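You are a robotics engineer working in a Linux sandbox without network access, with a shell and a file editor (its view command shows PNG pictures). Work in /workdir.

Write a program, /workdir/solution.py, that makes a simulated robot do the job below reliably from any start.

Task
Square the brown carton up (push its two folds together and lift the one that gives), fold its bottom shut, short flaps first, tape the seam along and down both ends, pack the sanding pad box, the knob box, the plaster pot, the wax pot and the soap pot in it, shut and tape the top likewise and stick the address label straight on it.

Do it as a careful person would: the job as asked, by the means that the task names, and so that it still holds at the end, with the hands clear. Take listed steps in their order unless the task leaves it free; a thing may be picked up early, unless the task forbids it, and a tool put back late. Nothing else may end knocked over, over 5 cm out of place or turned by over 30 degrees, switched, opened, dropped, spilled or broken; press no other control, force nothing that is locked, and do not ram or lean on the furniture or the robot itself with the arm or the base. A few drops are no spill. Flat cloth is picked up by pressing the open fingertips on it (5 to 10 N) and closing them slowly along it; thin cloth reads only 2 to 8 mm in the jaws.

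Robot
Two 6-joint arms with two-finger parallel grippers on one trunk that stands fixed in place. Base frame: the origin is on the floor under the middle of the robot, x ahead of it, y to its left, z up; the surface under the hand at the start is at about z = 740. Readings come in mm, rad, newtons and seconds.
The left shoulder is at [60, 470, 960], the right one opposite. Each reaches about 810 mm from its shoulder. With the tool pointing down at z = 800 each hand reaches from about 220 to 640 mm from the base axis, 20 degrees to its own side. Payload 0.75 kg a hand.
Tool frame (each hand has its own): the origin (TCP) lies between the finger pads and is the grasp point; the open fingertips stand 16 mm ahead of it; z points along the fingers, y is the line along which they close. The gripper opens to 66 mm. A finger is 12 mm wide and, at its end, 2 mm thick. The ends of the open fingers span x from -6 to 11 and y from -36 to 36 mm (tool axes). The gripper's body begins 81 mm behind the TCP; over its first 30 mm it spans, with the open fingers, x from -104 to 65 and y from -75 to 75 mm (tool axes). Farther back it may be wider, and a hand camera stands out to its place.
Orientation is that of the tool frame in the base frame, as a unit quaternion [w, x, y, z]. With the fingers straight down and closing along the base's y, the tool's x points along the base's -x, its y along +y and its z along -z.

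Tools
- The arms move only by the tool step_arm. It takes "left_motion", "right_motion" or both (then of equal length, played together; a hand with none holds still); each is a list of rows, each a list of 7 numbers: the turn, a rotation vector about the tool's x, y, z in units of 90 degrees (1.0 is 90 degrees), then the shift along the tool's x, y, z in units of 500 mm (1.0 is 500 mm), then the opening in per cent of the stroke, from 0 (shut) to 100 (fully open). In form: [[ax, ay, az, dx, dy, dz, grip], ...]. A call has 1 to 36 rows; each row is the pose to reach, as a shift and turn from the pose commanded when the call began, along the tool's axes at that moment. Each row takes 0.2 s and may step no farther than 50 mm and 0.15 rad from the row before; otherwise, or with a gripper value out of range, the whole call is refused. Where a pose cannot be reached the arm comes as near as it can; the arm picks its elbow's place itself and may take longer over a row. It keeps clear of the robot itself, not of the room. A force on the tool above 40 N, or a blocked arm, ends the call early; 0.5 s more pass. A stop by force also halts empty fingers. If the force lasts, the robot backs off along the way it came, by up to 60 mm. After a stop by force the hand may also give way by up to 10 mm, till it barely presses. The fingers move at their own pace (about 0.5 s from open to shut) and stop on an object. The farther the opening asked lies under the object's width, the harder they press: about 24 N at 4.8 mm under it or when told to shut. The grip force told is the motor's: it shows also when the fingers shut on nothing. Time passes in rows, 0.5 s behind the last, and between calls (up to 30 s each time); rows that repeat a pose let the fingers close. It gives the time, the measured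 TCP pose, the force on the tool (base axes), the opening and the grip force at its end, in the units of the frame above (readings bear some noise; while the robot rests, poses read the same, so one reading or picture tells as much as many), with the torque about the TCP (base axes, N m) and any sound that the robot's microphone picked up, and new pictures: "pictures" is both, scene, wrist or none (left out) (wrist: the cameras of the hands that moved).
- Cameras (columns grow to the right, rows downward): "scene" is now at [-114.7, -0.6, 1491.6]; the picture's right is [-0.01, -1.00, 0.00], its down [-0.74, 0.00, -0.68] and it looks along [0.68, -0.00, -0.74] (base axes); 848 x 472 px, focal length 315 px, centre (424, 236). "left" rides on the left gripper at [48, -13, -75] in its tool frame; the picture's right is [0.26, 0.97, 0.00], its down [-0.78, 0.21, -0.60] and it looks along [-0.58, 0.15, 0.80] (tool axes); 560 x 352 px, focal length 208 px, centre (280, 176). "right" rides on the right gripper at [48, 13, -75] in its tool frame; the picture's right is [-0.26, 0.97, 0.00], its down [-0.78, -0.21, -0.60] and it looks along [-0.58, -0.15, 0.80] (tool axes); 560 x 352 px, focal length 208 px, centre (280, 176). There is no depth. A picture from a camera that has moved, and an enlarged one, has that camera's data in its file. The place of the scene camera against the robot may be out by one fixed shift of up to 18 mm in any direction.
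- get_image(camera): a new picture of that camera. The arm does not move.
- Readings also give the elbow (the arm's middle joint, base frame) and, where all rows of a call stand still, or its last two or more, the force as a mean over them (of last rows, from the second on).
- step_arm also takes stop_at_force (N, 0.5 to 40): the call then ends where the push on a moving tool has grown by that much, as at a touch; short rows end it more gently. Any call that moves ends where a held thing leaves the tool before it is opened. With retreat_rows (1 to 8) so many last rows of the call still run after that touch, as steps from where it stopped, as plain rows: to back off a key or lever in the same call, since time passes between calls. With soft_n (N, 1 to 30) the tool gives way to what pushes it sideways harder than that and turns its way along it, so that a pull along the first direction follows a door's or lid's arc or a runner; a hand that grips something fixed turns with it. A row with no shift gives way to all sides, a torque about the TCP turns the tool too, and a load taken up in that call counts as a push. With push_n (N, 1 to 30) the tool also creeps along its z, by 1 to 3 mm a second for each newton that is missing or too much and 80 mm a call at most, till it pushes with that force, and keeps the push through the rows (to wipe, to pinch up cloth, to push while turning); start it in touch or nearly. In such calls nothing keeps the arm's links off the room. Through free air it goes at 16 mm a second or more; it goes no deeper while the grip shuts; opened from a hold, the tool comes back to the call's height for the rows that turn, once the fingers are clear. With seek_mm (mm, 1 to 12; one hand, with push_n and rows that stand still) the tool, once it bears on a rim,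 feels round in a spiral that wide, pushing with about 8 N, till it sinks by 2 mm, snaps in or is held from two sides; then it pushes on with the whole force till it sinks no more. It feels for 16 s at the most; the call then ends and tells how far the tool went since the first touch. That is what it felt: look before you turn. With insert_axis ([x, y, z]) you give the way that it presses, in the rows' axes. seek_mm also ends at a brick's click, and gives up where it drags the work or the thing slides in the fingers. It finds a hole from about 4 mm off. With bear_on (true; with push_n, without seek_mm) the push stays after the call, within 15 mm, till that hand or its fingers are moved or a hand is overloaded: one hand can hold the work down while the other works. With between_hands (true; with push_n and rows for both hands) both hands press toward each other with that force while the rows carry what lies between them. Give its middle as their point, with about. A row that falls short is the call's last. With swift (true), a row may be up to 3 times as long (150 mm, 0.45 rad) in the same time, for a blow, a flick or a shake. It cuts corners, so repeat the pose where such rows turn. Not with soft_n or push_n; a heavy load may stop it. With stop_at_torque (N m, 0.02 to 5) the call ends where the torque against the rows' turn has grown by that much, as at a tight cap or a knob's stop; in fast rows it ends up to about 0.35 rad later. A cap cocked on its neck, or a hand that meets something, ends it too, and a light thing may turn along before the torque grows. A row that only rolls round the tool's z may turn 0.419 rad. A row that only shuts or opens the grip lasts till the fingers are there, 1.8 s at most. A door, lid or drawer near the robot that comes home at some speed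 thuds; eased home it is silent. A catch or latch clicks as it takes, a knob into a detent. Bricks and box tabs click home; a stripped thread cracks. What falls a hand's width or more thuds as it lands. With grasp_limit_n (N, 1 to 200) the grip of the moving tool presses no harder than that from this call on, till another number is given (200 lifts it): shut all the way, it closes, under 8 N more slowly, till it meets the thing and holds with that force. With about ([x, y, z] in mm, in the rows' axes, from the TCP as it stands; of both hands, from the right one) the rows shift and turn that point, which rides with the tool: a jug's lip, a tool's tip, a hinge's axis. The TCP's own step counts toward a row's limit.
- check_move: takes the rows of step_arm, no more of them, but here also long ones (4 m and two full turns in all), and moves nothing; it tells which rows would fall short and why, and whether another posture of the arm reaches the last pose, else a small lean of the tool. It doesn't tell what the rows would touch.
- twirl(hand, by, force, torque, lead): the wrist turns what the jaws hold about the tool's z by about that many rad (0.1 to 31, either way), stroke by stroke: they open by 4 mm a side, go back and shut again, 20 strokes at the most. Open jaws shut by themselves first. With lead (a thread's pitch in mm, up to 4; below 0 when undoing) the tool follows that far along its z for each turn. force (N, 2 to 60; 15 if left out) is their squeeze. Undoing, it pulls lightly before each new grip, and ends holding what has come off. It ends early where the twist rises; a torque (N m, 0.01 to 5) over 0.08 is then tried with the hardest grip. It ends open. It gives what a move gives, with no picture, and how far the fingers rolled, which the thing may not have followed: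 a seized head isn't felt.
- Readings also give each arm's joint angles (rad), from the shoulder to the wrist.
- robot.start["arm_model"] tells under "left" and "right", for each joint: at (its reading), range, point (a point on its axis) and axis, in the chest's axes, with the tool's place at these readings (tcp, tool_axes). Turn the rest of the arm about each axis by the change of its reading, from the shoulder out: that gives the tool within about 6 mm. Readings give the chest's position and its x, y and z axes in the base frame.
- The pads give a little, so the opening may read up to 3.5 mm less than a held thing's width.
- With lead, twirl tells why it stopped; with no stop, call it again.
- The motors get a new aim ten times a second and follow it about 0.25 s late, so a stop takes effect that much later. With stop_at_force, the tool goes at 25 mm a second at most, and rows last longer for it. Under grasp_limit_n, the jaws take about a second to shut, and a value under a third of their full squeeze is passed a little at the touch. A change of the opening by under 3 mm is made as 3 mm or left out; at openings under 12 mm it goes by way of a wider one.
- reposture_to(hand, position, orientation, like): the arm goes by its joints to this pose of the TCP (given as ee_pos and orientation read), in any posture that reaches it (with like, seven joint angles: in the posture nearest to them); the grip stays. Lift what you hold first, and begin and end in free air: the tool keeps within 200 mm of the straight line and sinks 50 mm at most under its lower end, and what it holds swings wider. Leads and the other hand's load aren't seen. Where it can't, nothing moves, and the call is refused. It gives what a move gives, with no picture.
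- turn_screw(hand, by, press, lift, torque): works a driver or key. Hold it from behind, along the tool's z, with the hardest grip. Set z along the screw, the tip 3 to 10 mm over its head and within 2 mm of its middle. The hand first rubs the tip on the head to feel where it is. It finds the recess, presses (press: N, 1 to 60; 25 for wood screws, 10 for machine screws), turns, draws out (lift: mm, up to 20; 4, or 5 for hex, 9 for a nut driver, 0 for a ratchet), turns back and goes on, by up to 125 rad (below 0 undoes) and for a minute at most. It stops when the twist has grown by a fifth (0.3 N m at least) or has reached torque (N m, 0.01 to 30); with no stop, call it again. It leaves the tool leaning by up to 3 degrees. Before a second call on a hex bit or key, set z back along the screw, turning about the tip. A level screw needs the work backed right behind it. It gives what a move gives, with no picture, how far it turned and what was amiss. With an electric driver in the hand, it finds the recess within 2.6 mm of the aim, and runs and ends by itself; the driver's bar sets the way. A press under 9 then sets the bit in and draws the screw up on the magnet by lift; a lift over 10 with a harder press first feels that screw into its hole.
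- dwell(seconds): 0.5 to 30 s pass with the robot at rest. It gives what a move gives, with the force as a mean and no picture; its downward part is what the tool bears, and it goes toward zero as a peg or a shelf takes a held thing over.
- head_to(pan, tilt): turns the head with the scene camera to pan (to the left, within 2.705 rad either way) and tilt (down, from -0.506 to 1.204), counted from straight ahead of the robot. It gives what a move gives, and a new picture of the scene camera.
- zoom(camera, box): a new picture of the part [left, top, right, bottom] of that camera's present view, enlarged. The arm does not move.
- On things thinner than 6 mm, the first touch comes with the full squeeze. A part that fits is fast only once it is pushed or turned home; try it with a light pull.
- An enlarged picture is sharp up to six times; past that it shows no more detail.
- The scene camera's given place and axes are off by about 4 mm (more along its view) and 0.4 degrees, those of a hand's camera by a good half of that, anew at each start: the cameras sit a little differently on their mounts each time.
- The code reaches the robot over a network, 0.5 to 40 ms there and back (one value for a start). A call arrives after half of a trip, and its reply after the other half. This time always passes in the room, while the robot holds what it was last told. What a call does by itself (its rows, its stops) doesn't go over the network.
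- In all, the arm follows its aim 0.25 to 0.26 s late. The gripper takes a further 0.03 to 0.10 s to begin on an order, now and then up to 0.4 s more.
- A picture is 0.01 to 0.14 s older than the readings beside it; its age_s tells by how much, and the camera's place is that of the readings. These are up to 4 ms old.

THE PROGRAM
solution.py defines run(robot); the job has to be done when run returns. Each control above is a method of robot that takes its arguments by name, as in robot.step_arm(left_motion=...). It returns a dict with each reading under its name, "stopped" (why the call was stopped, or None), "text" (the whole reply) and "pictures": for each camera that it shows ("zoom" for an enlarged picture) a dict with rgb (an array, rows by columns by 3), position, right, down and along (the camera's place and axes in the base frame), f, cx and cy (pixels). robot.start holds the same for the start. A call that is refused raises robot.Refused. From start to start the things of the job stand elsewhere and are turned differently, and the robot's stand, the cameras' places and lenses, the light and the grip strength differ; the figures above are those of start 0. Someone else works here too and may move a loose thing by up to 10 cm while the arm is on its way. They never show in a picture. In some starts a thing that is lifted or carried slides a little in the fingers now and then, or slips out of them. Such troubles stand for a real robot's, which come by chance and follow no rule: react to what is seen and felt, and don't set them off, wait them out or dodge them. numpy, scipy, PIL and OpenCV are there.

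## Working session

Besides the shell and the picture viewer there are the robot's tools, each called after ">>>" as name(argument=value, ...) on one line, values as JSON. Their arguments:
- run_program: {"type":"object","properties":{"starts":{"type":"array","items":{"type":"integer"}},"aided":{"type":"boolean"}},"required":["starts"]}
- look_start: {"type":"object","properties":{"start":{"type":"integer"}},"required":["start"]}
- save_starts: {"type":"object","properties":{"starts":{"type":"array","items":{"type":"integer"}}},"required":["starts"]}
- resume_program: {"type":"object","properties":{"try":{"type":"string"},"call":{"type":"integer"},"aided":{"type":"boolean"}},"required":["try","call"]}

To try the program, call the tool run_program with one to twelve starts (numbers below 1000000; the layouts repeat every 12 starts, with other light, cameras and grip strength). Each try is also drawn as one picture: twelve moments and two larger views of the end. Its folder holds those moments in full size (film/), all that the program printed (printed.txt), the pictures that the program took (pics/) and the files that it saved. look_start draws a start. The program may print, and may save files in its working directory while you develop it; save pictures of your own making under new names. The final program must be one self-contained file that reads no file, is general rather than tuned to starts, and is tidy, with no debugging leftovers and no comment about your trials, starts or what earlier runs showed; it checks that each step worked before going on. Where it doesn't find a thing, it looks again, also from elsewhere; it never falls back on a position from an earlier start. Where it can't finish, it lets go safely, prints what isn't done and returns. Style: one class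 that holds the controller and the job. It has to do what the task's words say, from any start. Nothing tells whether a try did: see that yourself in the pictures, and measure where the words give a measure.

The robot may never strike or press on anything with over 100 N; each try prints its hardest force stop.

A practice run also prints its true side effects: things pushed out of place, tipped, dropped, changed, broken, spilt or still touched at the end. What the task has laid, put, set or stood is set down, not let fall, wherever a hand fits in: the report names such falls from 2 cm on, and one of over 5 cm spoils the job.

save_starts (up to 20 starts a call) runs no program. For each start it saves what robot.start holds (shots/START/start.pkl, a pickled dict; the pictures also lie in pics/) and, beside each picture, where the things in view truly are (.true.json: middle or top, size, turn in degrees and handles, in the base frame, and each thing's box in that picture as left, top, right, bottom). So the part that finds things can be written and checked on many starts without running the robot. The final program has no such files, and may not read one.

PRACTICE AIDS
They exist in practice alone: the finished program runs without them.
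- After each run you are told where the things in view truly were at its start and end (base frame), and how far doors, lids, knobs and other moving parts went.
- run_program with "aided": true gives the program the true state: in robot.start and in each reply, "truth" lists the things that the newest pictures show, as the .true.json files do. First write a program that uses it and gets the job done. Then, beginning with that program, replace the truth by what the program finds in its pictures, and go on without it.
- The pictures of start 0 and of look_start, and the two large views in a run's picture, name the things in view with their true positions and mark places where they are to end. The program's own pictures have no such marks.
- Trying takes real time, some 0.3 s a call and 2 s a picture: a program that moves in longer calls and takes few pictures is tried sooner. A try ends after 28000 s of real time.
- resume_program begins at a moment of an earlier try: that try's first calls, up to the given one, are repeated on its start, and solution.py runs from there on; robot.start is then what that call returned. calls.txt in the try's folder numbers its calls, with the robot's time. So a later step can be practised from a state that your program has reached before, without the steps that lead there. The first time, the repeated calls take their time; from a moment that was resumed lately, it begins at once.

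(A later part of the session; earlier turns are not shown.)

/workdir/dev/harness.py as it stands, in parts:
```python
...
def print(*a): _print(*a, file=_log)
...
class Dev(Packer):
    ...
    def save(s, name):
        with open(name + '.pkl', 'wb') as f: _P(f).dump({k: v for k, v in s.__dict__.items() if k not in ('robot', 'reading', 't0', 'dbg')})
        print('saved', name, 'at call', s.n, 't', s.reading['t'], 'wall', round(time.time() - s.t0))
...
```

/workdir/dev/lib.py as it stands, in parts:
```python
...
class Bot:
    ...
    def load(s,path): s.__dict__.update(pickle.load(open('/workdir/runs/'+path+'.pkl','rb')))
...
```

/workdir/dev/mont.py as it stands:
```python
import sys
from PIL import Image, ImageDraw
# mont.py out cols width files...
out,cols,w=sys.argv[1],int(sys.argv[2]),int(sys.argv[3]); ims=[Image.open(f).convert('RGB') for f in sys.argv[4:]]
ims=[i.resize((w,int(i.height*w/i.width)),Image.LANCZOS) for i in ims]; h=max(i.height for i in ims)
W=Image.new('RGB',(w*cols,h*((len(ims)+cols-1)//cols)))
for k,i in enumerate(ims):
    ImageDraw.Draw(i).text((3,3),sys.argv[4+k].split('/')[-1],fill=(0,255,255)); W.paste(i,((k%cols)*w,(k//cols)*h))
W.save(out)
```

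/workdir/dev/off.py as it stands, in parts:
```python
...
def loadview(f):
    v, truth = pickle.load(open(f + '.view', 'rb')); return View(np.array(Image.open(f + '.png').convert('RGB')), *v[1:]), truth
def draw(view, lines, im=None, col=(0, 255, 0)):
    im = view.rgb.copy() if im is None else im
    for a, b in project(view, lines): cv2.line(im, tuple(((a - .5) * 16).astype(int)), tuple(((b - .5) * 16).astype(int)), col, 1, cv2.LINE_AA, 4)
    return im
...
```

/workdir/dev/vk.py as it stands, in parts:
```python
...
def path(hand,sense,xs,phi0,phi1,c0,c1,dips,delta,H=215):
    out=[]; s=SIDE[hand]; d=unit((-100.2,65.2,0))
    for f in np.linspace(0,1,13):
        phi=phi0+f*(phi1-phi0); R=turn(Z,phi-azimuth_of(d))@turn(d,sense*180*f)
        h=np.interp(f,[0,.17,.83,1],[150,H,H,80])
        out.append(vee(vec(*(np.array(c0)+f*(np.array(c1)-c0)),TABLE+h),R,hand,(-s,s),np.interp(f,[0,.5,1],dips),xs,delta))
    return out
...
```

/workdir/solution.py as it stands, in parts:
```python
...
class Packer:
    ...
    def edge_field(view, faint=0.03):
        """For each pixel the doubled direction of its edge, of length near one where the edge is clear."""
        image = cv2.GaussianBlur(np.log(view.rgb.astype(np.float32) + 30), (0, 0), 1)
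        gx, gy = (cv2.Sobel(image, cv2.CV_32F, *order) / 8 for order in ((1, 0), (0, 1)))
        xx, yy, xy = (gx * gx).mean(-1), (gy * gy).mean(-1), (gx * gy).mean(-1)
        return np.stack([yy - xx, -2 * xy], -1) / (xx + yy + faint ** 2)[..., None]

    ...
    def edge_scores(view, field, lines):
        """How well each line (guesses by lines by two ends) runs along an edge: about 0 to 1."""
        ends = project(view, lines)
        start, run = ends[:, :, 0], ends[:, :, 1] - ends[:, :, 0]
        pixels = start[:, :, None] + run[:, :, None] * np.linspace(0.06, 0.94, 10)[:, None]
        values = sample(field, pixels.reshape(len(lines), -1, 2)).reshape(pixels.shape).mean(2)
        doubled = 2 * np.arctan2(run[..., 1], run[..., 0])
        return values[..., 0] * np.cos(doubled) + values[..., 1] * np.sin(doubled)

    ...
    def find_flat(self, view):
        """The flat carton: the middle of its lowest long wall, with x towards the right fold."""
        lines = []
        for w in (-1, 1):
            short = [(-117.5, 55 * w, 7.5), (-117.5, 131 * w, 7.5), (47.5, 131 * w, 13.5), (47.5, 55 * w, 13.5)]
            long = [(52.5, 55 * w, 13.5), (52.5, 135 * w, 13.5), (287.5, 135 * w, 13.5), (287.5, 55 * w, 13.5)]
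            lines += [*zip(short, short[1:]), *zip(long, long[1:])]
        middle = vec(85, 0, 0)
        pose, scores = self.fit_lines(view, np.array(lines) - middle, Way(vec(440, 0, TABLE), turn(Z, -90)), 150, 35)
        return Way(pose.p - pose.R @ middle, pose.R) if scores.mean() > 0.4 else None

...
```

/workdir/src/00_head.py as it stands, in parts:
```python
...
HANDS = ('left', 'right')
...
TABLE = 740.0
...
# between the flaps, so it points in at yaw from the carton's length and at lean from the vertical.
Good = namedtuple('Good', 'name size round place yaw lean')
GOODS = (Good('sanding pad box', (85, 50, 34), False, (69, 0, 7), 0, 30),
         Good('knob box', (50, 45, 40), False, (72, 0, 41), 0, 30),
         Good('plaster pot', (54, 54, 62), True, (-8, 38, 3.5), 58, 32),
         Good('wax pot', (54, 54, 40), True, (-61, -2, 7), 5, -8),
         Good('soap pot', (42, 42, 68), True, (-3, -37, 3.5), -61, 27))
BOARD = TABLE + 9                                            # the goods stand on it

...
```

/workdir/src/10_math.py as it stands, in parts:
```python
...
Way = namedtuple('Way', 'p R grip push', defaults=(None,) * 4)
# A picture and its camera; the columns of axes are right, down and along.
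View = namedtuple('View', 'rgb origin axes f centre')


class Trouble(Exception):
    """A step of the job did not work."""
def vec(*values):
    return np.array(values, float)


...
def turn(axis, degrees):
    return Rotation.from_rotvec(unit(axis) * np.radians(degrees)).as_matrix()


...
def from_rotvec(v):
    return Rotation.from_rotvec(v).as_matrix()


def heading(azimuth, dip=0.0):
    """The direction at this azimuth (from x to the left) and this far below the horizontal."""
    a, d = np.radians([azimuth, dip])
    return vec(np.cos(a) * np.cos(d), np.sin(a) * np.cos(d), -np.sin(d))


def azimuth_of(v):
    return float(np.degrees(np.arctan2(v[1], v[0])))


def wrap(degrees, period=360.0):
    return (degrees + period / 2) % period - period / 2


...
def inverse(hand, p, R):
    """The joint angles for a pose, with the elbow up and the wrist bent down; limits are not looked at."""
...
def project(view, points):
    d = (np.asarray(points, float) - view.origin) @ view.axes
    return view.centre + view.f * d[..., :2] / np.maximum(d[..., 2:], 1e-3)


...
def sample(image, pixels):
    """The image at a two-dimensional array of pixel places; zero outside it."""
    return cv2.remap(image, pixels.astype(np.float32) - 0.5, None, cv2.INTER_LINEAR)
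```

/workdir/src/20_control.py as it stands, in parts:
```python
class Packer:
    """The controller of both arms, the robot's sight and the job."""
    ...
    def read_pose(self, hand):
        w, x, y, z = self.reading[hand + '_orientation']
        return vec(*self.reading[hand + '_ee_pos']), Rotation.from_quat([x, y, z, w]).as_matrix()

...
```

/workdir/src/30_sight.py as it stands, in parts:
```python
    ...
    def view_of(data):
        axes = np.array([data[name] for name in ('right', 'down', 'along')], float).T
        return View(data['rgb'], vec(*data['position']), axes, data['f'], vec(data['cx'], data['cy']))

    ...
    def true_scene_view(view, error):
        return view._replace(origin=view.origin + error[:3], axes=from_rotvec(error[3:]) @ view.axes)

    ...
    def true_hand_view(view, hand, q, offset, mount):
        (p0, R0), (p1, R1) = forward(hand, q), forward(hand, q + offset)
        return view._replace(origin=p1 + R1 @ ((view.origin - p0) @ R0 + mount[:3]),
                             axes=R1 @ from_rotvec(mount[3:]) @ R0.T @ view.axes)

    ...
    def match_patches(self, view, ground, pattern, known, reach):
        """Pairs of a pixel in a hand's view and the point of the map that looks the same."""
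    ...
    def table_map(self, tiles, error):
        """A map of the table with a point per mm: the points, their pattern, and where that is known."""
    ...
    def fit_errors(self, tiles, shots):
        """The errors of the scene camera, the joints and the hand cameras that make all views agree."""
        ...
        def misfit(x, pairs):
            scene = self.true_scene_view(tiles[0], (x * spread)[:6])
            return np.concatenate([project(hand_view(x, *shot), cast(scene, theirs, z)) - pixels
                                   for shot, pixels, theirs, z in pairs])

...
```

View /workdir/tmp/m.png

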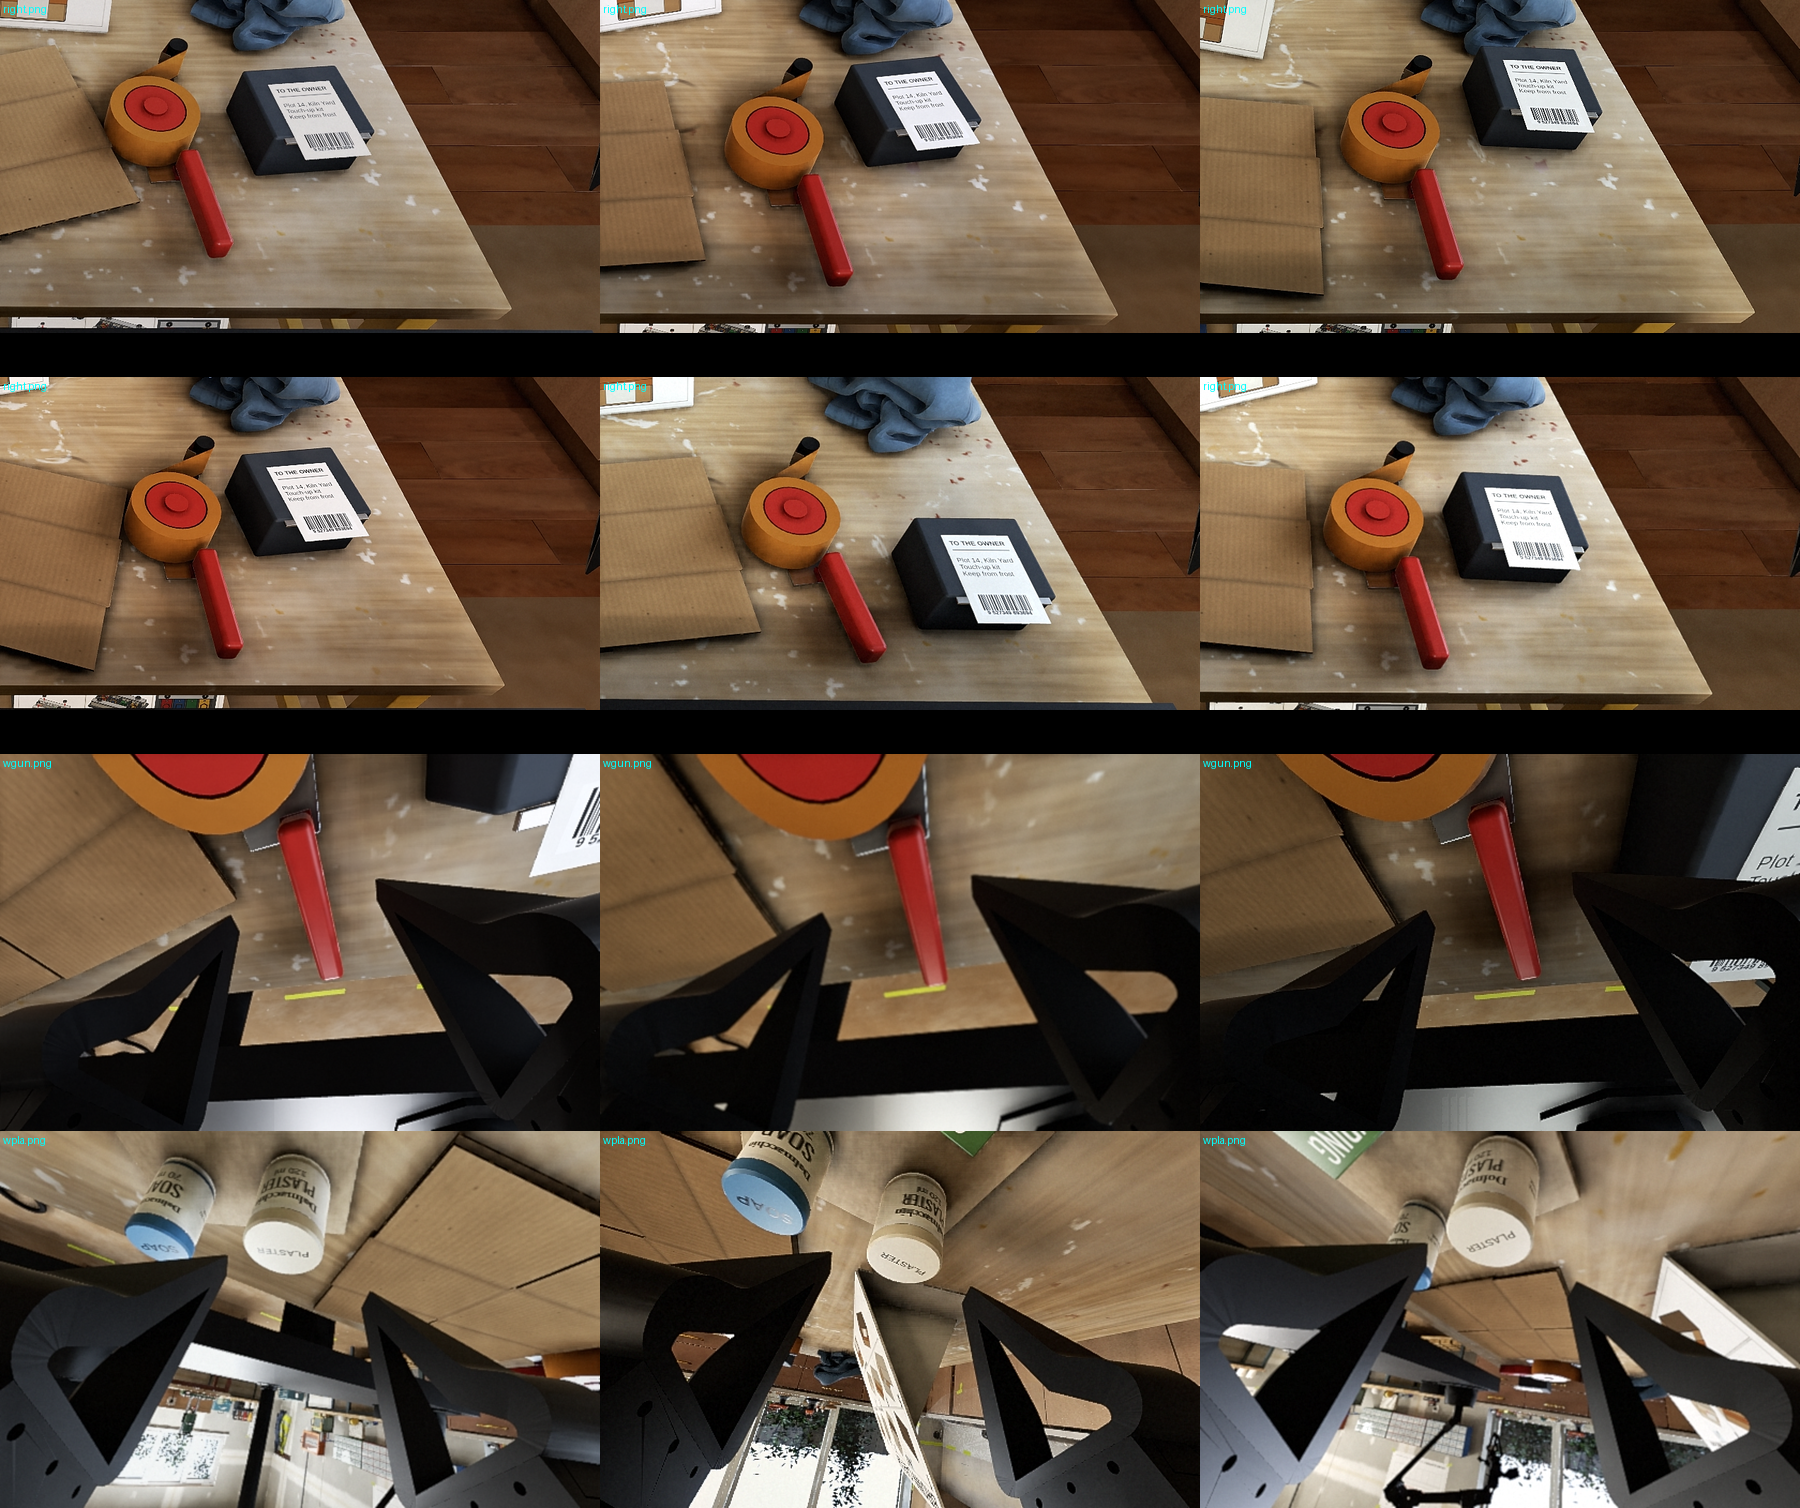

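```bash
cd /workdir; cat > dev/t.py <<'E'
import sys; sys.path.insert(0,'/workdir/dev'); from off import *
S=[0,1,2,3,4,5,7,8,9,10,11]
for s in S:
    v,t=loadview(f'runs/055_start{s}/goods'); o=f'{s} '
    for g in GOODS:
        c=vec(*t[g.name]['centre']); top=c+g.size[2]/2*Z
        pts=top+np.array(list(product(np.linspace(-14,14,15),np.linspace(-14,14,15),[0])))
        col=np.median(sample(v.rgb,project(v,pts)[None])[0],0); o+=f'{g.name[:4]}{col.astype(int)} '
    pts=np.array(list(product(np.linspace(280,340,15),np.linspace(200,500,15),[740])))
    o+=f"table{np.median(sample(v.rgb,project(v,pts)[None])[0],0).astype(int)} z{t['wax pot']['centre'][2]}"
    print(o)
v,t=loadview('runs/055_start0/wgun')
for k in t: 
    if 'carton' not in k or k=='brown carton': print(k,{a:b for a,b in t[k].items() if a!='name'})
E
python dev/t.py
```

```text
0 sand[ 86 112  68] knob[153  77  63] plas[201 192 180] wax [189 159  66] soap[ 74 123 164] table[128 106  80] z769.0
1 sand[ 74 107  53] knob[142  48  33] plas[210 204 187] wax [194 156  58] soap[ 65 114 161] table[117  98  73] z769.0
2 sand[ 73 105  53] knob[140  51  36] plas[209 199 183] wax [193 152  55] soap[ 63 109 155] table[112  92  69] z769.0
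3 sand[71 99 44] knob[133  46  29] plas[203 191 166] wax [191 150  53] soap[ 59  99 133] table[112  88  59] z769.0
4 sand[ 72 108  55] knob[148  51  38] plas[193 187 165] wax [198 166  63] soap[ 59 103 144] table[121 104  79] z769.0
5 sand[ 71 106  54] knob[153  75  65] plas[190 181 156] wax [202 168  64] soap[ 55  95 132] table[123  99  69] z769.0
7 sand[ 78 109  52] knob[148  50  37] plas[218 204 183] wax [191 145  52] soap[ 71 116 157] table[119  92  64] z769.0
8 sand[113 136 105] knob[169 121 111] plas[223 222 208] wax [213 183  73] soap[ 75 132 182] table[145 123  92] z769.0
9 sand[ 98 124  90] knob[150  77  68] plas[223 221 207] wax [205 173  68] soap[ 74 130 180] table[133 116  93] z769.0
10 sand[ 75 107  52] knob[135  47  32] plas[218 206 186] wax [174 131  47] soap[ 69 118 162] table[114  92  66] z769.0
11 sand[116 134 107] knob[168 107  95] plas[221 215 194] wax [226 191  74] soap[ 63 109 153] table[145 123  93] z769.0
brown carton {'centre': [427.0, 73.0, 742.0], 'size': [240.0, 101.0, 4.0], 'yaw': -74.0, 'tilt': 0, 'foot_top_z': [740.0, 743.0]}
sanding pad box {'centre': [494.0, 369.0, 766.0], 'size': [85.0, 50.0, 34.0], 'yaw': 124.0, 'tilt': 0, 'foot_top_z': [749.0, 783.0]}
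knob box {'centre': [591.0, 381.0, 769.0], 'size': [50.0, 45.0, 40.0], 'yaw': 124.0, 'tilt': 0, 'foot_top_z': [749.0, 789.0]}
plaster pot {'centre': [442.0, 284.0, 780.0], 'size': [54.0, 54.0, 62.0], 'yaw': 124.0, 'tilt': 0, 'foot_top_z': [749.0, 811.0]}
wax pot {'centre': [544.0, 453.0, 769.0], 'size': [54.0, 54.0, 40.0], 'yaw': 124.0, 'tilt': 0, 'foot_top_z': [749.0, 789.0]}
soap pot {'centre': [394.0, 357.0, 783.0], 'size': [42.0, 42.0, 68.0], 'yaw': 124.0, 'tilt': 0, 'foot_top_z': [749.0, 817.0]}
address label {'centre': [449.0, -447.0, 815.0], 'size': [76.0, 114.0, 0.0], 'yaw': -85.0, 'tilt': 0, 'foot_top_z': [814.0, 816.0]}
label feeder {'centre': [474.0, -445.0, 777.0], 'size': [120.0, 118.0, 75.0], 'yaw': -85.0, 'tilt': 0, 'foot_top_z': [740.0, 815.0]}
goods board {'centre': [494.0, 369.0, 744.0], 'size': [170.0, 270.0, 9.0], 'yaw': 124.0, 'tilt': 0, 'foot_top_z': [740.0, 749.0]}
red tape gun {'centre': [448.0, -282.0, 769.0], 'size': [307.0, 125.0, 58.0], 'yaw': 5.0, 'tilt': 0, 'foot_top_z': [740.0, 798.0], 'handles': [[356.0, -308.0, 769.0]]}
```

```bash
cd /workdir; python - <<'E'
import re
p='src/00_head.py'; s=open(p).read()
s=s.replace("""Good = namedtuple('Good', 'name size round place yaw lean')
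GOODS = (Good('sanding pad box', (85, 50, 34), False, (69, 0, 7), 0, 30),
         Good('knob box', (50, 45, 40), False, (72, 0, 41), 0, 30),
         Good('plaster pot', (54, 54, 62), True, (-8, 38, 3.5), 58, 32),
         Good('wax pot', (54, 54, 40), True, (-61, -2, 7), 5, -8),
         Good('soap pot', (42, 42, 68), True, (-3, -37, 3.5), -61, 27))
""","""Good = namedtuple('Good', 'name size round colour place yaw lean')
GOODS = (Good('sanding pad box', (85, 50, 34), False, (70, 110, 55), (69, 0, 7), 0, 30),
         Good('knob box', (50, 45, 40), False, (150, 52, 40), (72, 0, 41), 0, 30),
         Good('plaster pot', (54, 54, 62), True, (212, 204, 186), (-8, 38, 3.5), 58, 32),
         Good('wax pot', (54, 54, 40), True, (198, 160, 60), (-61, -2, 7), 5, -8),
         Good('soap pot', (42, 42, 68), True, (66, 115, 160), (-3, -37, 3.5), -61, 27))
""")
open(p,'w').write(s)
p='src/10_math.py'; s=open(p).read()
s=s.replace('''View = namedtuple('View', 'rgb origin axes f centre')
''','''View = namedtuple('View', 'rgb origin axes f centre')
# How a thing looks, in its own axes: its edges, and points of it that have a colour.
Shape = namedtuple('Shape', 'lines spots colour', defaults=(None, None))
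''')
s=s.replace('''    return cv2.remap(image, pixels.astype(np.float32) - 0.5, None, cv2.INTER_LINEAR)
''','''    return cv2.remap(image, pixels.astype(np.float32) - 0.5, None, cv2.INTER_LINEAR)


def chain(*points):
    """The lines from each point to the next."""
    return list(zip(points, points[1:]))


def ring(centre, radius, first=0.0, last=360.0, count=12):
    return [centre + radius * heading(azimuth) for azimuth in np.linspace(first, last, count + 1)]


def rectangle(centre, length, width):
    return [centre + vec(x * length, y * width, 0) / 2 for x, y in ((-1, -1), (1, -1), (1, 1), (-1, 1), (-1, -1))]
''')
open(p,'w').write(s)
E
cat > src/40_find.py <<'E'

    # ---------------------------------------------------------------- finding things

    @staticmethod
    def edge_field(view, faint):
        """For each pixel the doubled direction of its edge, of length near one where the edge is clear."""
        image = cv2.GaussianBlur(np.log(view.rgb.astype(np.float32) + 30), (0, 0), 1)
        gx, gy = (cv2.Sobel(image, cv2.CV_32F, *order) / 8 for order in ((1, 0), (0, 1)))
        xx, yy, xy = (gx * gx).mean(-1), (gy * gy).mean(-1), (gx * gy).mean(-1)
        return np.stack([yy - xx, -2 * xy], -1) / (xx + yy + faint ** 2)[..., None]

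    @staticmethod
    def edge_scores(view, field, lines):
        """How well each line (guesses by lines by two ends) runs along an edge: about 0 to 1."""
        ends = project(view, lines)
        start, run = ends[:, :, 0], ends[:, :, 1] - ends[:, :, 0]
        pixels = start[:, :, None] + run[:, :, None] * np.linspace(0.06, 0.94, 10)[:, None]
        values = sample(field, pixels.reshape(len(lines), -1, 2)).reshape(pixels.shape).mean(2)
        doubled = 2 * np.arctan2(run[..., 1], run[..., 0])
        return values[..., 0] * np.cos(doubled) + values[..., 1] * np.sin(doubled)

    @staticmethod
    def likeness(view, colour):
        """For each pixel, from 0 to 1, how much it is like this colour."""
        ratio = np.log(cv2.blur(view.rgb, (2, 2)).astype(np.float32) + 20) - np.log(np.float32(colour) + 20)
        brighter = ratio.mean(-1)
        return np.exp(-((ratio - brighter[..., None]) ** 2).sum(-1) / 0.25 ** 2 - brighter ** 2 / 0.5 ** 2)

    def fit(self, view, shape, guess, reach, yaw_reach, faint=0.03):
        """The place and yaw near a guess at which a shape agrees best with a view, and how well (0 to 1)."""
        lines, field = np.array(shape.lines, float), self.edge_field(view, faint)
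        size, pixel = np.ptp(lines[..., :2], axis=(0, 1)).max(), np.linalg.norm(guess.p - view.origin) / view.f
        likeness = None if shape.colour is None else self.likeness(view, shape.colour)

        def agreement(blurred, places, R):
            score = self.edge_scores(view, blurred, lines @ R.T + places[:, None, None]).mean(1)
            if likeness is None:
                return score
            coloured = sample(likeness, project(view, np.array(shape.spots) @ R.T + places[:, None])).mean(1)
            return score * np.minimum(0.2 + 2 * coloured, 1)

        best, spans = vec(*guess.p[:2], azimuth_of(guess.R[:, 0])), vec(reach, reach, yaw_reach)
        for step in [size for size in (5.0, 2.0, 0.7) if size < reach / 2]:
            steps = vec(step, step, np.degrees(2 * step / size))
            grids = [b + np.arange(-(r // s), r // s + 1) * s for b, r, s in zip(best, spans, steps)]
            places = np.array(list(product(grids[0], grids[1], [guess.p[2]])))
            blurred = cv2.GaussianBlur(field, (0, 0), max(0.5 * step / pixel, 0.8))
            scores = np.array([agreement(blurred, places, turn(Z, yaw)) for yaw in grids[2]])
            i, j = np.unravel_index(scores.argmax(), scores.shape)
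            best, spans = vec(*places[j, :2], grids[2][i]), np.minimum(1.7 * steps, spans)
        return Way(vec(*best[:2], guess.p[2]), turn(Z, best[2])), scores[i, j]

    def find_flat(self, view):
        """The flat carton: the middle of its lowest long wall, with x towards the right fold."""
        lines, middle = [], vec(85, 0, 0)
        for w in (-1, 1):
            lines += chain((-117.5, 55 * w, 7.5), (-117.5, 131 * w, 7.5), (47.5, 131 * w, 13.5), (47.5, 55 * w, 13.5))
            lines += chain((52.5, 55 * w, 13.5), (52.5, 135 * w, 13.5), (287.5, 135 * w, 13.5), (287.5, 55 * w, 13.5))
        pose, score = self.fit(view, Shape(lines - middle), Way(vec(440, 0, TABLE), turn(Z, -90)), 150, 35)
        return Way(pose.p - pose.R @ middle, pose.R) if score > 0.4 else None

    @staticmethod
    def shape_of(good, eye=None):
        """A good's top; with the camera's place in the good's axes, also what it sees of the sides."""
        length, width, height = good.size
        top = height * Z
        corners = ring(top, length / 2) if good.round else rectangle(top, length, width)
        lines = chain(*corners)
        if eye is not None and good.round:
            foot = ring(0 * Z, length / 2, azimuth_of(eye) - 88, azimuth_of(eye) + 88, 4)
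            lines += 2 * [(foot[0], foot[0] + top), (foot[-1], foot[-1] + top)]
        elif eye is not None:
            for a, b in chain(*corners):
                if (eye - a)[:2] @ (a + b)[:2] > 0:
                    lines += chain(a, a - top, b - top, b)
        return Shape(lines, [top + f * (corner - top) for corner in corners for f in (0.5, 0.8)], good.colour)

    def fit_good(self, view, good, guess, reach, yaw_reach):
        for reach, yaw_reach in ((reach, yaw_reach), (6, min(yaw_reach, 10))):
            eye = (view.origin - guess.p) @ guess.R if good.round or yaw_reach < 30 else None
            guess, score = self.fit(view, self.shape_of(good, eye), guess, reach, 0 if good.round else yaw_reach)
        return guess, score
E
cat > dev/t.py <<'E'
import sys,time; sys.path.insert(0,'/workdir/dev'); from off import *
S=[0,1,2,3,4,5,7,8,9,10,11]; ims=[]
for s in S:
    v,t=loadview(f'runs/055_start{s}/goods'); o=f'{s} '; im=v.rgb.copy(); t0=time.process_time()
    for g in GOODS:
        c=vec(*t[g.name]['centre'])
        w,sc=P.fit_good(v,g,Way(vec(500,390,BOARD),np.eye(3)),220,90)
        o+=f"{g.name[:4]}{(w.p-c)[:2]} {'' if g.round else round(wrap(azimuth_of(w.R[:,0])-t[g.name]['yaw'],180))} {sc:.2f} | "
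        draw(v,np.array(P.shape_of(g,(v.origin-w.p)@w.R).lines)@w.R.T+w.p,im)
    print(o,round(time.process_time()-t0)); Image.fromarray(im).save(f'tmp/o{s}.png')
E
python dev/t.py
```

```text
0 sand[3.3 9. ] -1 0.37 | knob[-28.3 -11.7] -3 0.33 | plas[5. 8.]  0.63 | wax [ 5.4 11.4]  0.63 | soap[3.  8.7]  0.71 |  1
1 sand[ 3.3 -3. ] -1 0.36 | knob[ 5.  -2.3] 0 0.72 | plas[ 3.  -2.3]  0.63 | wax [ 2.3 -3. ]  0.69 | soap[ 3. -3.]  0.69 |  1
2 sand[14.3 -4.3] -2 0.58 | knob[18.  -1.6] -2 0.52 | plas[14.  -5.7]  0.70 | wax [16. -1.]  0.69 | soap[13.4 -3.3]  0.73 |  1
3 sand[9.1 0. ] 0 0.60 | knob[8.4 0. ] -1 0.57 | plas[ 9.4 -1. ]  0.63 | wax [ 7.7 -1. ]  0.72 | soap[ 7.3 -1.7]  0.70 |  1
4 sand[0.3 6. ] 1 0.59 | knob[0. 6.] 1 0.66 | plas[1.7 7.7]  0.66 | wax [0. 5.]  0.70 | soap[0.3 6. ]  0.72 |  1
5 sand[10.  5.] 0 0.63 | knob[9.2 3.3] -1 0.63 | plas[11.  7.]  0.68 | wax [10.6  3.3]  0.66 | soap[10.6  5.6]  0.74 |  1
7 sand[10.7 -3.3] 0 0.59 | knob[13.  -3.3] -1 0.59 | plas[ 9.3 -4.3]  0.64 | wax [11.7 -4.3]  0.74 | soap[ 9. -4.]  0.74 |  1
8 sand[2.4 1.7] 0 0.54 | knob[1.4 0.4] -86 0.41 | plas[2. 0.]  0.62 | wax [-0.1  1.3]  0.62 | soap[ 0.6 -0.4]  0.69 |  1
9 sand[-1.6  5.4] 0 0.55 | knob[-4.3  6. ] 4 0.56 | plas[-1.7  6. ]  0.60 | wax [-5.   4.7]  0.72 | soap[-2.7  4. ]  0.71 |  1
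10 sand[ 5.  -5.3] 1 0.56 | knob[ 5.7 -5.6] 0 0.56 | plas[ 3.3 -5.7]  0.62 | wax [ 5.  -5.7]  0.72 | soap[ 2.7 -4.3]  0.72 |  1
11 sand[ 2.7 -4. ] -1 0.65 | knob[-21.6 -16.7] -3 0.25 | plas[ 3.3 -3.4]  0.65 | wax [ 1.  -5.3]  0.69 | soap[ 3. -4.]  0.72 |  1
```

```bash
cd /workdir; python - <<'E'
p='src/40_find.py'; s=open(p).read()
i=s.index('    def fit_good')
s=s[:i]+'''    def fit_good(self, view, good, guess, reach, yaw_reach):
        shape = self.shape_of(good, (view.origin - guess.p) @ guess.R)
        return self.fit(view, shape, guess, reach, 0 if good.round else yaw_reach, 0.02)

    def find_good(self, view, good):
        """Where a good stands, or None."""
        rough, _ = self.fit(view, self.shape_of(good), Way(vec(500, 390, BOARD), np.eye(3)), 220, 90 * (not good.round))
        fits = [self.fit_good(view, good, Way(rough.p, rough.R @ turn(Z, yaw)), 45, 10) for yaw in (0, 90)]
        pose, score = max(fits, key=lambda fit: fit[1])
        self.dbg = score
        return pose if score > 0.35 else None
'''
open(p,'w').write(s)
E
cat > dev/t.py <<'E'
import sys,time; sys.path.insert(0,'/workdir/dev'); from off import *
S=[0,1,2,3,4,5,7,8,9,10,11]; ims=[]
for s in S:
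    v,t=loadview(f'runs/055_start{s}/goods'); o=f'{s} '; o2='   '; im=v.rgb.copy(); t0=time.process_time()
    for g in GOODS:
        c=vec(*t[g.name]['centre'])
        w=P.find_good(v,g); sc=P.dbg
        if w is None: o+=f'NONE {sc:.2f} | '; continue
        o+=f"{g.name[:4]}{(w.p-c)[:2]} {'' if g.round else round(wrap(azimuth_of(w.R[:,0])-t[g.name]['yaw'],180))} {sc:.2f} | "
        draw(v,np.array(P.shape_of(g,(v.origin-w.p)@w.R).lines)@w.R.T+w.p,im)
        f=f'runs/055_start{s}/w{g.name[:3]}'
        if os.path.exists(f+'.view'):
            v2,_=loadview(f); w2,sc=P.fit_good(v2,g,w,14,8); o2+=f"{g.name[:4]}{(w2.p-w.p)[:2]} {round(azimuth_of(w.R.T@w2.R[:,0]))} {sc:.2f} | "
            Image.fromarray(draw(v2,np.array(P.shape_of(g,(v2.origin-w2.p)@w2.R).lines)@w2.R.T+w2.p)).save(f'tmp/w{s}{g.name[:3]}.png')
    print(o,round(time.process_time()-t0)); print(o2); Image.fromarray(im).save(f'tmp/o{s}.png')
E
python dev/t.py;  python dev/mont.py tmp/m.png 5 380 tmp/w{0,2,5,9}{san,kno,pla,wax,soa}.png 2>&1 | tail -1
```

```text
0 sand[3.3 9. ] -1 0.43 | knob[ 7.3 11. ] 0 0.77 | plas[5.  8.3]  0.70 | wax [2.9 9.6]  0.70 | soap[1.6 7.3]  0.76 |  2
   sand[  3.7 -13.4] 1 0.51 | knob[-14.6  -7.6] -3 0.58 | plas[ 8. -2.] 0 0.76 | wax [-5.  -7.7] 0 0.74 | soap[5.7 5. ] 0 0.69 | 
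1 sand[ 21.  -45.3] 5 0.45 | knob[ 5.  -2.3] 0 0.76 | plas[ 3.4 -2. ]  0.67 | wax [ 2.3 -3. ]  0.77 | soap[ 3. -3.]  0.74 |  2
   sand[ 6. -6.] 0 0.21 | knob[0.  2.3] 2 0.59 | plas[-2.7 -2. ] 0 0.66 | wax [1.3 0.7] 0 0.66 | soap[0.7 3.7] 0 0.74 | 
2 sand[14.3 -4.3] -2 0.65 | knob[18.  -1.6] -2 0.57 | plas[14.4 -5.7]  0.75 | wax [16.7 -0.3]  0.74 | soap[13.7 -3.3]  0.78 |  2
   sand[-10.6   0.7] 1 0.72 | knob[-16.   -0.7] 1 0.67 | plas[-9.3 12.7] 0 0.71 | wax [-3.7 -5. ] 0 0.63 | soap[-9.4  5.7] 0 0.67 | 
3 sand[9.1 0. ] 0 0.66 | knob[8.4 0. ] -1 0.62 | plas[ 9.3 -1. ]  0.69 | wax [ 7.7 -1. ]  0.77 | soap[ 7.3 -1.7]  0.75 |  2
   sand[-4.3 -2.9] 0 0.63 | knob[-0.7  4.3] -2 0.49 | plas[-6.3  7. ] 0 0.68 | wax [1.3 0. ] 0 0.62 | soap[-5.7  1.3] 0 0.73 | 
4 sand[0.3 6. ] 1 0.65 | knob[0. 6.] 1 0.73 | plas[1.7 7.7]  0.72 | wax [0. 5.]  0.76 | soap[0.3 6. ]  0.77 |  2
   knob[ -4.1 -14.4] -1 0.53 | plas[ -8.3 -12. ] 0 0.62 | wax [-2.  3.] 0 0.60 | soap[-9.3  5.7] 0 0.69 | 
5 sand[10.  5.] 0 0.69 | knob[9.2 3.3] -1 0.68 | plas[11.  7.]  0.74 | wax [10.3  3. ]  0.74 | soap[10.3  5.6]  0.79 |  2
   knob[-5.  -1.3] -1 0.74 | plas[ -8.4 -11.4] 0 0.72 | wax [-3.  3.] 0 0.70 | soap[1.3 5. ] 0 0.74 | 
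7 sand[10.7 -2.6] 0 0.65 | knob[13.  -3.3] -1 0.63 | plas[ 9.3 -4.3]  0.71 | wax [11.7 -4.3]  0.79 | soap[ 9. -4.]  0.79 |  2
   sand[0. 0.] -1 0.77 | knob[-1.3 -0.7] 0 0.78 | plas[1.3 2. ] 0 0.78 | wax [0.  0.7] 0 0.60 | soap[-2.  -1.3] 0 0.76 | 
8 sand[2.4 1.7] 0 0.60 | knob[2.7 0.5] -3 0.48 | plas[3.4 0.7]  0.68 | wax [0.3 1. ]  0.70 | soap[1. 0.]  0.74 |  2
   sand[-1.3 -0.6] 1 0.69 | knob[6. 2.] 3 0.47 | plas[-2.  -4.3] 0 0.61 | wax [1.3 2. ] 0 0.68 | soap[2.  4.3] 0 0.75 | 
9 sand[-1.6  5.4] 0 0.62 | knob[-5.  6.] 2 0.59 | NONE 0.32 | wax [-5.7  4. ]  0.78 | soap[-3.4  4. ]  0.77 |  2
   sand[4.3 0. ] 1 0.49 | knob[1.3 7. ] -3 0.52 | wax [0. 0.] 0 0.68 | soap[-1.3 -5. ] 0 0.78 | 
10 sand[ 5.  -5.3] 1 0.63 | knob[ 6.4 -4.9] 0 0.59 | plas[ 3.3 -5.7]  0.70 | wax [ 5.  -5.7]  0.78 | soap[ 2.7 -4.3]  0.77 |  2
   sand[0.1 1.3] -2 0.75 | knob[-1.3  5.7] 0 0.25 | plas[2. 3.] 0 0.80 | wax [0.  0.6] 0 0.64 | soap[-3.  -0.7] 0 0.78 | 
11 sand[ 2.7 -4. ] -1 0.72 | knob[ 1. -5.] -3 0.68 | plas[ 3.4 -3.3]  0.70 | wax [ 0.6 -5.7]  0.77 | soap[ 3. -4.]  0.76 |  2
   sand[-0.7  0. ] 0 0.71 | knob[-1.3 -0.6] 0 0.67 | plas[-2.7 -2.7] 0 0.72 | wax [0.7 2. ] 0 0.67 | soap[2.7 7. ] 0 0.47 | 
FileNotFoundError: [Errno 2] No such file or directory: 'tmp/w5san.png'
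```

```bash
cd /workdir; ls runs/055_start2/pics | head -80 | tr '\n' ' '; echo; head -c 700 runs/055_start2/calls.txt; echo; cat runs/055_start2/pics/*left.json | head -c 900; ls shots/2; cat dev/cal3.py | head -50
```

```text
000_left.json 000_left.png 000_right.json 000_right.png 000_scene.json 000_scene.png 003_scene.json 003_scene.png 004_zoom.json 004_zoom.png 005_zoom.json 005_zoom.png 006_zoom.json 006_zoom.png 007_zoom.json 007_zoom.png 008_zoom.json 008_zoom.png 011_left.json 011_left.png 012_right.json 012_right.png 014_left.json 014_left.png 015_right.json 015_right.png 018_left.json 018_left.png 019_right.json 019_right.png 021_left.json 021_left.png 022_right.json 022_right.png 025_left.json 025_left.png 026_right.json 026_right.png 028_left.json 028_left.png 029_right.json 029_right.png 032_left.json 032_left.png 033_right.json 033_right.png 035_zoom.json 035_zoom.png 037_zoom.json 037_zoom.png 038_zoom.json 038_zoom.png 042_left.json 042_left.png 046_left.json 046_left.png 051_left.json 051_left.png 056_left.json 056_left.png 061_left.json 061_left.png 066_right.json 066_right.png 
1 5.2 s step_arm
2 6.3 s head_to
3 6.3 s zoom
4 6.4 s zoom
5 6.4 s zoom
6 6.5 s zoom
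7 6.5 s zoom
8 12.5 s step_arm
9 12.5 s get_image
10 12.6 s get_image
11 14.9 s step_arm
12 15.0 s get_image
13 15.0 s get_image
14 18.2 s step_arm
15 18.2 s get_image
16 18.3 s get_image
17 20.6 s step_arm
18 20.6 s get_image
19 20.7 s get_image
20 25.1 s step_arm
21 25.1 s get_image
22 25.1 s get_image
23 28.6 s step_arm
24 28.6 s get_image
25 28.7 s get_image
26 31.0 s step_arm
27 31.1 s get_image
28 31.1 s get_image
29 35.5 s step_arm
30 45.2 s zoom
31 45.4 s zoom
32 45.6 s zoom
33 49.2 s step_arm
34 50.4 s step_arm
35 50.4 s get_image
36 51.6 s step_arm
37 52.8 s step_arm
38 53.9 s step_arm
39 54.0 s ge
{"position": [371.7, 404.7, 1123.7], "right": [-0.2545, 0.967, 0.0116], "down": [0.7888, 0.2006, 0.581], "along": [0.5595, 0.1569, -0.8139], "f": 208.4, "cx": 280.0, "cy": 176.0, "age_s": 0.108}{"position": [569.9, 229.5, 1044.9], "right": [0.7036, -0.6994, -0.125], "down": [-0.6473, -0.7036, 0.2932], "along": [-0.2931, -0.1254, -0.9478], "f": 208.4, "cx": 280.0, "cy": 176.0, "age_s": 0.129}{"position": [380.2, 319.0, 1040.5], "right": [0.5634, -0.6317, 0.5325], "down": [-0.8169, -0.5224, 0.2446], "along": [0.1237, -0.5728, -0.8104], "f": 208.4, "cx": 280.0, "cy": 176.0, "age_s": 0.136}{"position": [373.2, 432.8, 1008.4], "right": [0.8751, 0.4738, -0.0989], "down": [0.3883, -0.5653, 0.7277], "along": [0.2889, -0.6753, -0.6787], "f": 208.4, "cx": 280.0, "cy": 176.0, "age_s": 0.12}{"position": [310.2, 251.4, 1050.4], "right": [0.9064, 0.0568, 0.4185], "down": [-0.0897, -0.9424, 0.3224], "apics
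start.pkl
from cal2 import *
import sys
if len(sys.argv)>1:
    off=A(eval(sys.argv[1]))
    O,OK,Zm,car=ref(off); Oh=hp(O)
    v=O.copy(); v[~OK]//=2; v[cv2.Canny(car.astype(np.uint8)*255,50,100)>0]=(0,255,0); Image.fromarray(v).save('tmp/a.png')
    res={}
    for h in 'lr':
        for n in range(26):
            c=loadpic(D+f'{h}{n}.png'); r=locate(c,Oh,OK,Zm)
            if r is not None: res[h,n]=(r[0],r[1])
    pickle.dump((off,res),open('tmp/cal.pkl','wb'))
off,res=pickle.load(open('tmp/cal.pkl','rb'))
sp=S[0]['position']+off
rng=np.random.default_rng(0)
V=[]
def gtorque(h,q):
    # crude gravity load: masses at elbow-wrist middle, wrist, hand
    def U(q):
        P,R,E,W=fk(h,q,True); return 9.81*(0.5*(E[2]+960)/2+0.6*(E[2]+W[2])/2+0.3*W[2]+0.7*(W[2]+R[2,2]*90))/1000
    return A([-(U(q+1e-5*np.eye(6)[i])-U(q))/1e-5 for i in range(6)])
for (h,n),(x,M) in res.items():
    c=loadpic(D+f'{h}{n}.png'); H='left' if h=='l' else 'right'
    M=M[rng.permutation(len(M))[:80]]
    V.append(dict(h=H,n=n,c=c,M=M,J=jac(H,c['q']),g=gtorque(H,c['q']),x=x))
def model(p,use):
    out=[]
    sc=p[:3]; Qs=Rot.from_rotvec(p[3:6]/1000).as_matrix()
    for v in V:
        a=p[6:].reshape(2,-1)[0 if v['h']=='left' else 1]; c=v['c']
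        dq=(a[:6]+a[12:18]*c['dir']*use[0]+a[18:24]*v['g']*use[1]+a[24:30]*np.sign(v['g'])*use[2]+use[3]*a[30:36]*(c['q']-A(.4,.3,1.6,0,1,0)))/1000
        # exact
        P0,R0=fk(v['h'],c['q']); P1,R1=fk(v['h'],c['q']+dq); Q=R1@R0.T
        Rt=Q@q2R(c['o']); Qm=Rot.from_rotvec(Rt@a[9:12]/1000).as_matrix()
        cc=dict(c,position=c['p']+(P1-P0)+Q@(c['position']-c['p'])+Rt@a[6:9],**{k:Qm@Q@c[k] for k in ('right','down','along')})
        d=(v['M'][:,2:]-sp)@Qs.T; o=sp+sc; W=o+d*((v['M'][:,4]-o[2])/d[:,2])[:,None]
        out.append((project(cc,W)-v['M'][:,:2]).ravel())
    return out
sig=np.r_[[15]*3,[7]*3,np.tile(np.r_[[40]*6,[2]*3,[4]*3,[20]*6,[10,10,10,50,50,50],[20]*6,[10]*6],2)]
for use in ((0,0,0,0),(1,0,0,0),(0,1,0,0),(0,0,1,0),(1,1,0,0),(1,1,1,0),(1,1,1,1)):
    r=least_squares(lambda p:np.r_[np.concatenate(model(p,use)),p/sig*3],np.zeros(len(sig)),loss='soft_l1',max_nfev=12)
    e=model(r.x,use); print(use,'rms px',round(float(np.sqrt(np.mean(np.concatenate(e)**2))),2),'scene',r.x[:3]+off,r.x[3:6])
    for a in r.x[6:].reshape(2,-1): print('   off',a[:6],'cam',a[6:12],*[f'{n}{a[12+6*i:18+6*i]}' for i,n in enumerate(('dir','flex','sgn','gain')) if use[i]])
```

```bash
cd /workdir; cat > dev/calo.py <<'E'
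import sys,time; sys.path.insert(0,'/workdir/dev'); from off import *
P.scene_error=np.zeros(6)
def lv(f):
    d=json.load(open(f+'.json')); d['rgb']=np.array(Image.open(f+'.png').convert('RGB')); return Packer.view_of(d)
def data(s,run='055'):
    st=pickle.load(open(f'shots/{s}/start.pkl','rb')); P.reading=st; M={}
    for h in HANDS:
        p,R=P.read_pose(h); v=Packer.view_of(st['pictures'][h]); M[h]=((v.origin-p)@R,R.T@v.axes)
    D=f'runs/{run}_start{s}/pics/'; fs=sorted(f[:-5] for f in glob.glob(D+'*.json'))
    tiles=[lv(f) for f in fs if 'zoom' in f][:5]; shots=[]
    for f in fs[3:]:
        h=f.split('_')[-1]
        if h in HANDS:
            v=lv(f); R=Rotation.from_matrix(v.axes@M[h][1].T).as_matrix(); shots.append((h,inverse(h,v.origin-R@M[h][0],R),v))
    return tiles,shots[:14],shots[14:],M
E
cat > dev/t.py <<'E'
from calo import *
for s in map(int,sys.argv[1:]):
    tiles,shots,extra,M=data(s)
    e,ag=P.fit_errors(tiles,shots); slopes,spread,pairs,x,misfit=P.dbg
    print(s,M['left'][0],M['right'][0],e[:3],e[3:6]*1e3)
    for a in e[6:].reshape(2,12): print('   ',a[:6]*1e3,a[6:9],a[9:]*1e3)
    sd=np.sqrt(np.diag(np.linalg.inv(slopes.T@slopes+4*np.eye(30))))*spread; print('  sd',sd[:3],sd[6:12]*1e3,sd[12:15])
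    for p in pairs:
        r=misfit(x,[p]); n=np.linalg.norm(r,axis=1); print('   ',p[0][0],len(n),(n<1).sum(),(n<.4).sum(),f'{np.median(n):.2f}',end=';')
    print()
E
cd dev; python t.py 2 7
```

```text
2 [ 48.2 -12.4 -74.8] [ 46.8  13.2 -74.8] [ 0.4  3.6 16.3] [ -3.8   1.4 -16.2]
    [ 12.9  21.6 -26.4 -19.  -24.4 -44.5] [  6.6  -1.3 -10.9] [-5.9 -0.6  0.4]
    [-14.9   6.9  -4.  -23.5  32.7 -17.8] [ 4.2  1.9 -3.3] [ 4.2 -3.4 -0.3]
  sd [0.2 0.4 0.3] [0.3 0.6 0.5 0.1 0.2 2. ] [0.1 0.2 0.1]
    left 211 98 33 1.13;    right 162 141 97 0.31;    left 245 218 13 0.71;    right 139 133 101 0.32;    left 153 149 57 0.47;    right 53 38 6 0.79;    left 313 250 100 0.57;    right 171 159 95 0.38;    left 216 52 0 1.20;    right 212 182 119 0.35;    left 168 157 103 0.28;    right 160 143 58 0.50;    left 266 245 170 0.26;    right 203 178 106 0.38;
7 [ 48.5 -12.5 -74.9] [ 47.4  13.3 -74.6] [14.3  5.8 -3.1] [  1.5   2.2 -12.1]
    [ -1.3  -0.   -1.6  26.6 -55.8  25.2] [ 2.3  1.8 -1.8] [-2.  -0.9 -0.7]
    [-19.6  -4.2   6.4  20.3  -7.9  -2.8] [-1.1  1.9 -2.9] [ 1.6  4.1 -0.4]
  sd [0.2 0.2 0.2] [0.1 0.4 0.3 0.1 0.1 2. ] [0.1 0.1 0.1]
    left 173 162 124 0.28;    right 205 202 182 0.19;    left 278 265 233 0.24;    right 220 213 186 0.14;    left 180 177 75 0.42;    right 90 89 67 0.27;    left 371 357 298 0.24;    right 242 230 199 0.19;    left 239 226 181 0.24;    right 204 200 151 0.27;    left 234 212 151 0.26;    right 191 185 168 0.21;    left 189 180 148 0.22;    right 221 218 203 0.14;
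```

```bash
cd /workdir; cat > dev/t.py <<'E'
from calo import *
# per-shot matches with free pose refinement
def refine(view,ground,pattern,known,reaches=(14,5,4)):
    for reach in reaches:
        px,pts=P.match_patches(view,ground,pattern,known,reach)
        if len(px)<25: return None
        mk=lambda x:view._replace(origin=view.origin+x[:3],axes=from_rotvec(x[3:]/300)@view.axes)
        r=least_squares(lambda x:np.r_[(project(mk(x),pts)-px).ravel(),x*.01],np.zeros(6),loss='cauchy',f_scale=1. if reach>10 else .4)
        view=mk(r.x)
    n=np.linalg.norm(project(view,pts)-px,axis=1); ok=n<.9
    return view,px[ok],pts[ok],np.median(n)
for s in map(int,sys.argv[1:]):
    tiles,shots,extra,M=data(s)
    e,ag=P.fit_errors(tiles,shots); ground,pattern,known=P.table_map(tiles,e[:6]); scene=P.true_scene_view(tiles[0],e[:6]); out=[]; o=''
    for h,q,v in shots+extra:
        off,mount=e[6:].reshape(2,2,6)[HANDS.index(h)]; v0=P.true_hand_view(v,h,q,off,mount); r=refine(v0,ground,pattern,known)
        if r is None: o+=' -'; out.append(None); continue
        out.append((h,q,tuple(v._replace(rgb=None)),r[1],project(scene,r[2]),r[2][:,2])); o+=f' {h[0]}{len(r[1])},{r[3]:.2f}{r[0].origin-v0.origin}'.replace('  ',' ')
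    print(s,o); pickle.dump((tuple(tiles[0]._replace(rgb=None)),e,out,M),open(f'tmp/cal{s}.pkl','wb'))
E
cd dev; (python t.py 0 1 2 3 4 5 > ../tmp/a.txt & python t.py 7 8 9 10 11 > ../tmp/b.txt; wait); cat ../tmp/a.txt ../tmp/b.txt | grep -E '^(0|2|4|7) '
```

```text
0  l224,0.15[-2.6 3.6 3.1] r177,0.12[-0.6 -3.5 1.2] l197,0.11[-0.7 0.  0.2] r269,0.10[ 0.8 -1.1 -2.6] l75,0.15[-1.9 -2.7 1.6] r162,0.11[ 2.  1.3 -0.3] l293,0.17[-2.4 0.4 -1.2] r310,0.08[ 1.7 -3.7 -2.1] l224,0.12[-2.4 -6.6 -0.3] r264,0.11[-0.4 -0.2 -0.5] l170,0.18[ 4.1 -3.4 0.3] r229,0.10[ 2.7 0.1 -0.9] l216,0.14[-0.9 -1.6 -0.5] r237,0.13[-1.7 -2.6 0.9] - - l92,0.19[-4.8 1.1 5. ] l30,0.67[ 6.8 -3.8 0.9] l52,0.15[-4. -0.7 5.8] r61,0.15[-5.3 -5.5 -0.2]
2  l202,0.11[1.3 1.7 2.4] r144,0.15[-1.3 0.3 1.3] l248,0.10[ 4.1 0.3 -1.2] r129,0.15[-0.  0.5 -0.5] l147,0.11[ 1.5 -0.8 -0.5] r48,0.28[1.4 0.5 0.5] l322,0.11[ 2.2 3.5 -0.4] r169,0.19[ 1.1 -0.6 0.5] l208,0.12[-0.2 0.8 0.2] r187,0.18[-0.3 -0.3 0.1] l163,0.12[ 2.3 -0.1 -0.9] r153,0.14[-0.1 -0.2 -1.4] l259,0.10[-0.6 1.1 1.3] r194,0.14[-2.6 -1.6 1.1] - - - l64,0.08[2.8 3. 1.3] l42,0.17[ 6. -2.6 2.9] r47,0.26[-4.8 -2.2 0.4]
4  l161,0.18[-4. -2.2 4.1] r208,0.23[0.3 0.7 2.1] l194,0.13[-1.5 -3.2 -0.8] r124,0.21[-0.5 2. -1. ] l151,0.13[-2.9 -5.3 0.8] r58,0.30[-1.3 1.6 -1.2] l347,0.12[-0.1 -0.5 -0.7] r201,0.24[ 2.4 -0.4 0.2] l218,0.15[-2.7 -3. -0.1] r192,0.21[-0.2 0.3 0.1] l141,0.19[-2.9 -2. -0.6] r176,0.22[-1.1 0.6 -0.8] l186,0.22[-3.9 -0.9 2.3] r228,0.22[-0.6 -0.8 1.1] - - l86,0.17[ 0.7 -4.6 3.8] - r56,0.24[-5. -0.5 1. ]
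7  l159,0.10[ 0.2 0.3 -0.2] r205,0.14[-0.3 0.1 0.3] l270,0.09[ 1.7 0.1 -0.2] r217,0.15[-0.1 0.1 -0.6] l187,0.09[ 2.4 -0. -0.1] r89,0.19[ 0.1 1.1 -0.4] l356,0.09[1.6 1. 0.3] r227,0.14[ 0.1 -0. -0.6] l226,0.13[ 1.1 0.9 -0.5] r198,0.10[ 0.3 0.1 -0.5] l226,0.12[ 1.4 0.5 -0.5] r189,0.14[0.3 0.1 0.3] l182,0.13[-0.4 1.1 -0.4] r222,0.14[-0.5 -0.3 0.1] l38,0.19[ 1.9 2.3 -0.1] - l67,0.10[ 1.2 -0.7 -0.1] - l31,0.38[2.3 1.7 0.6] r56,0.17[-0.3 -0.1 0.2]
```

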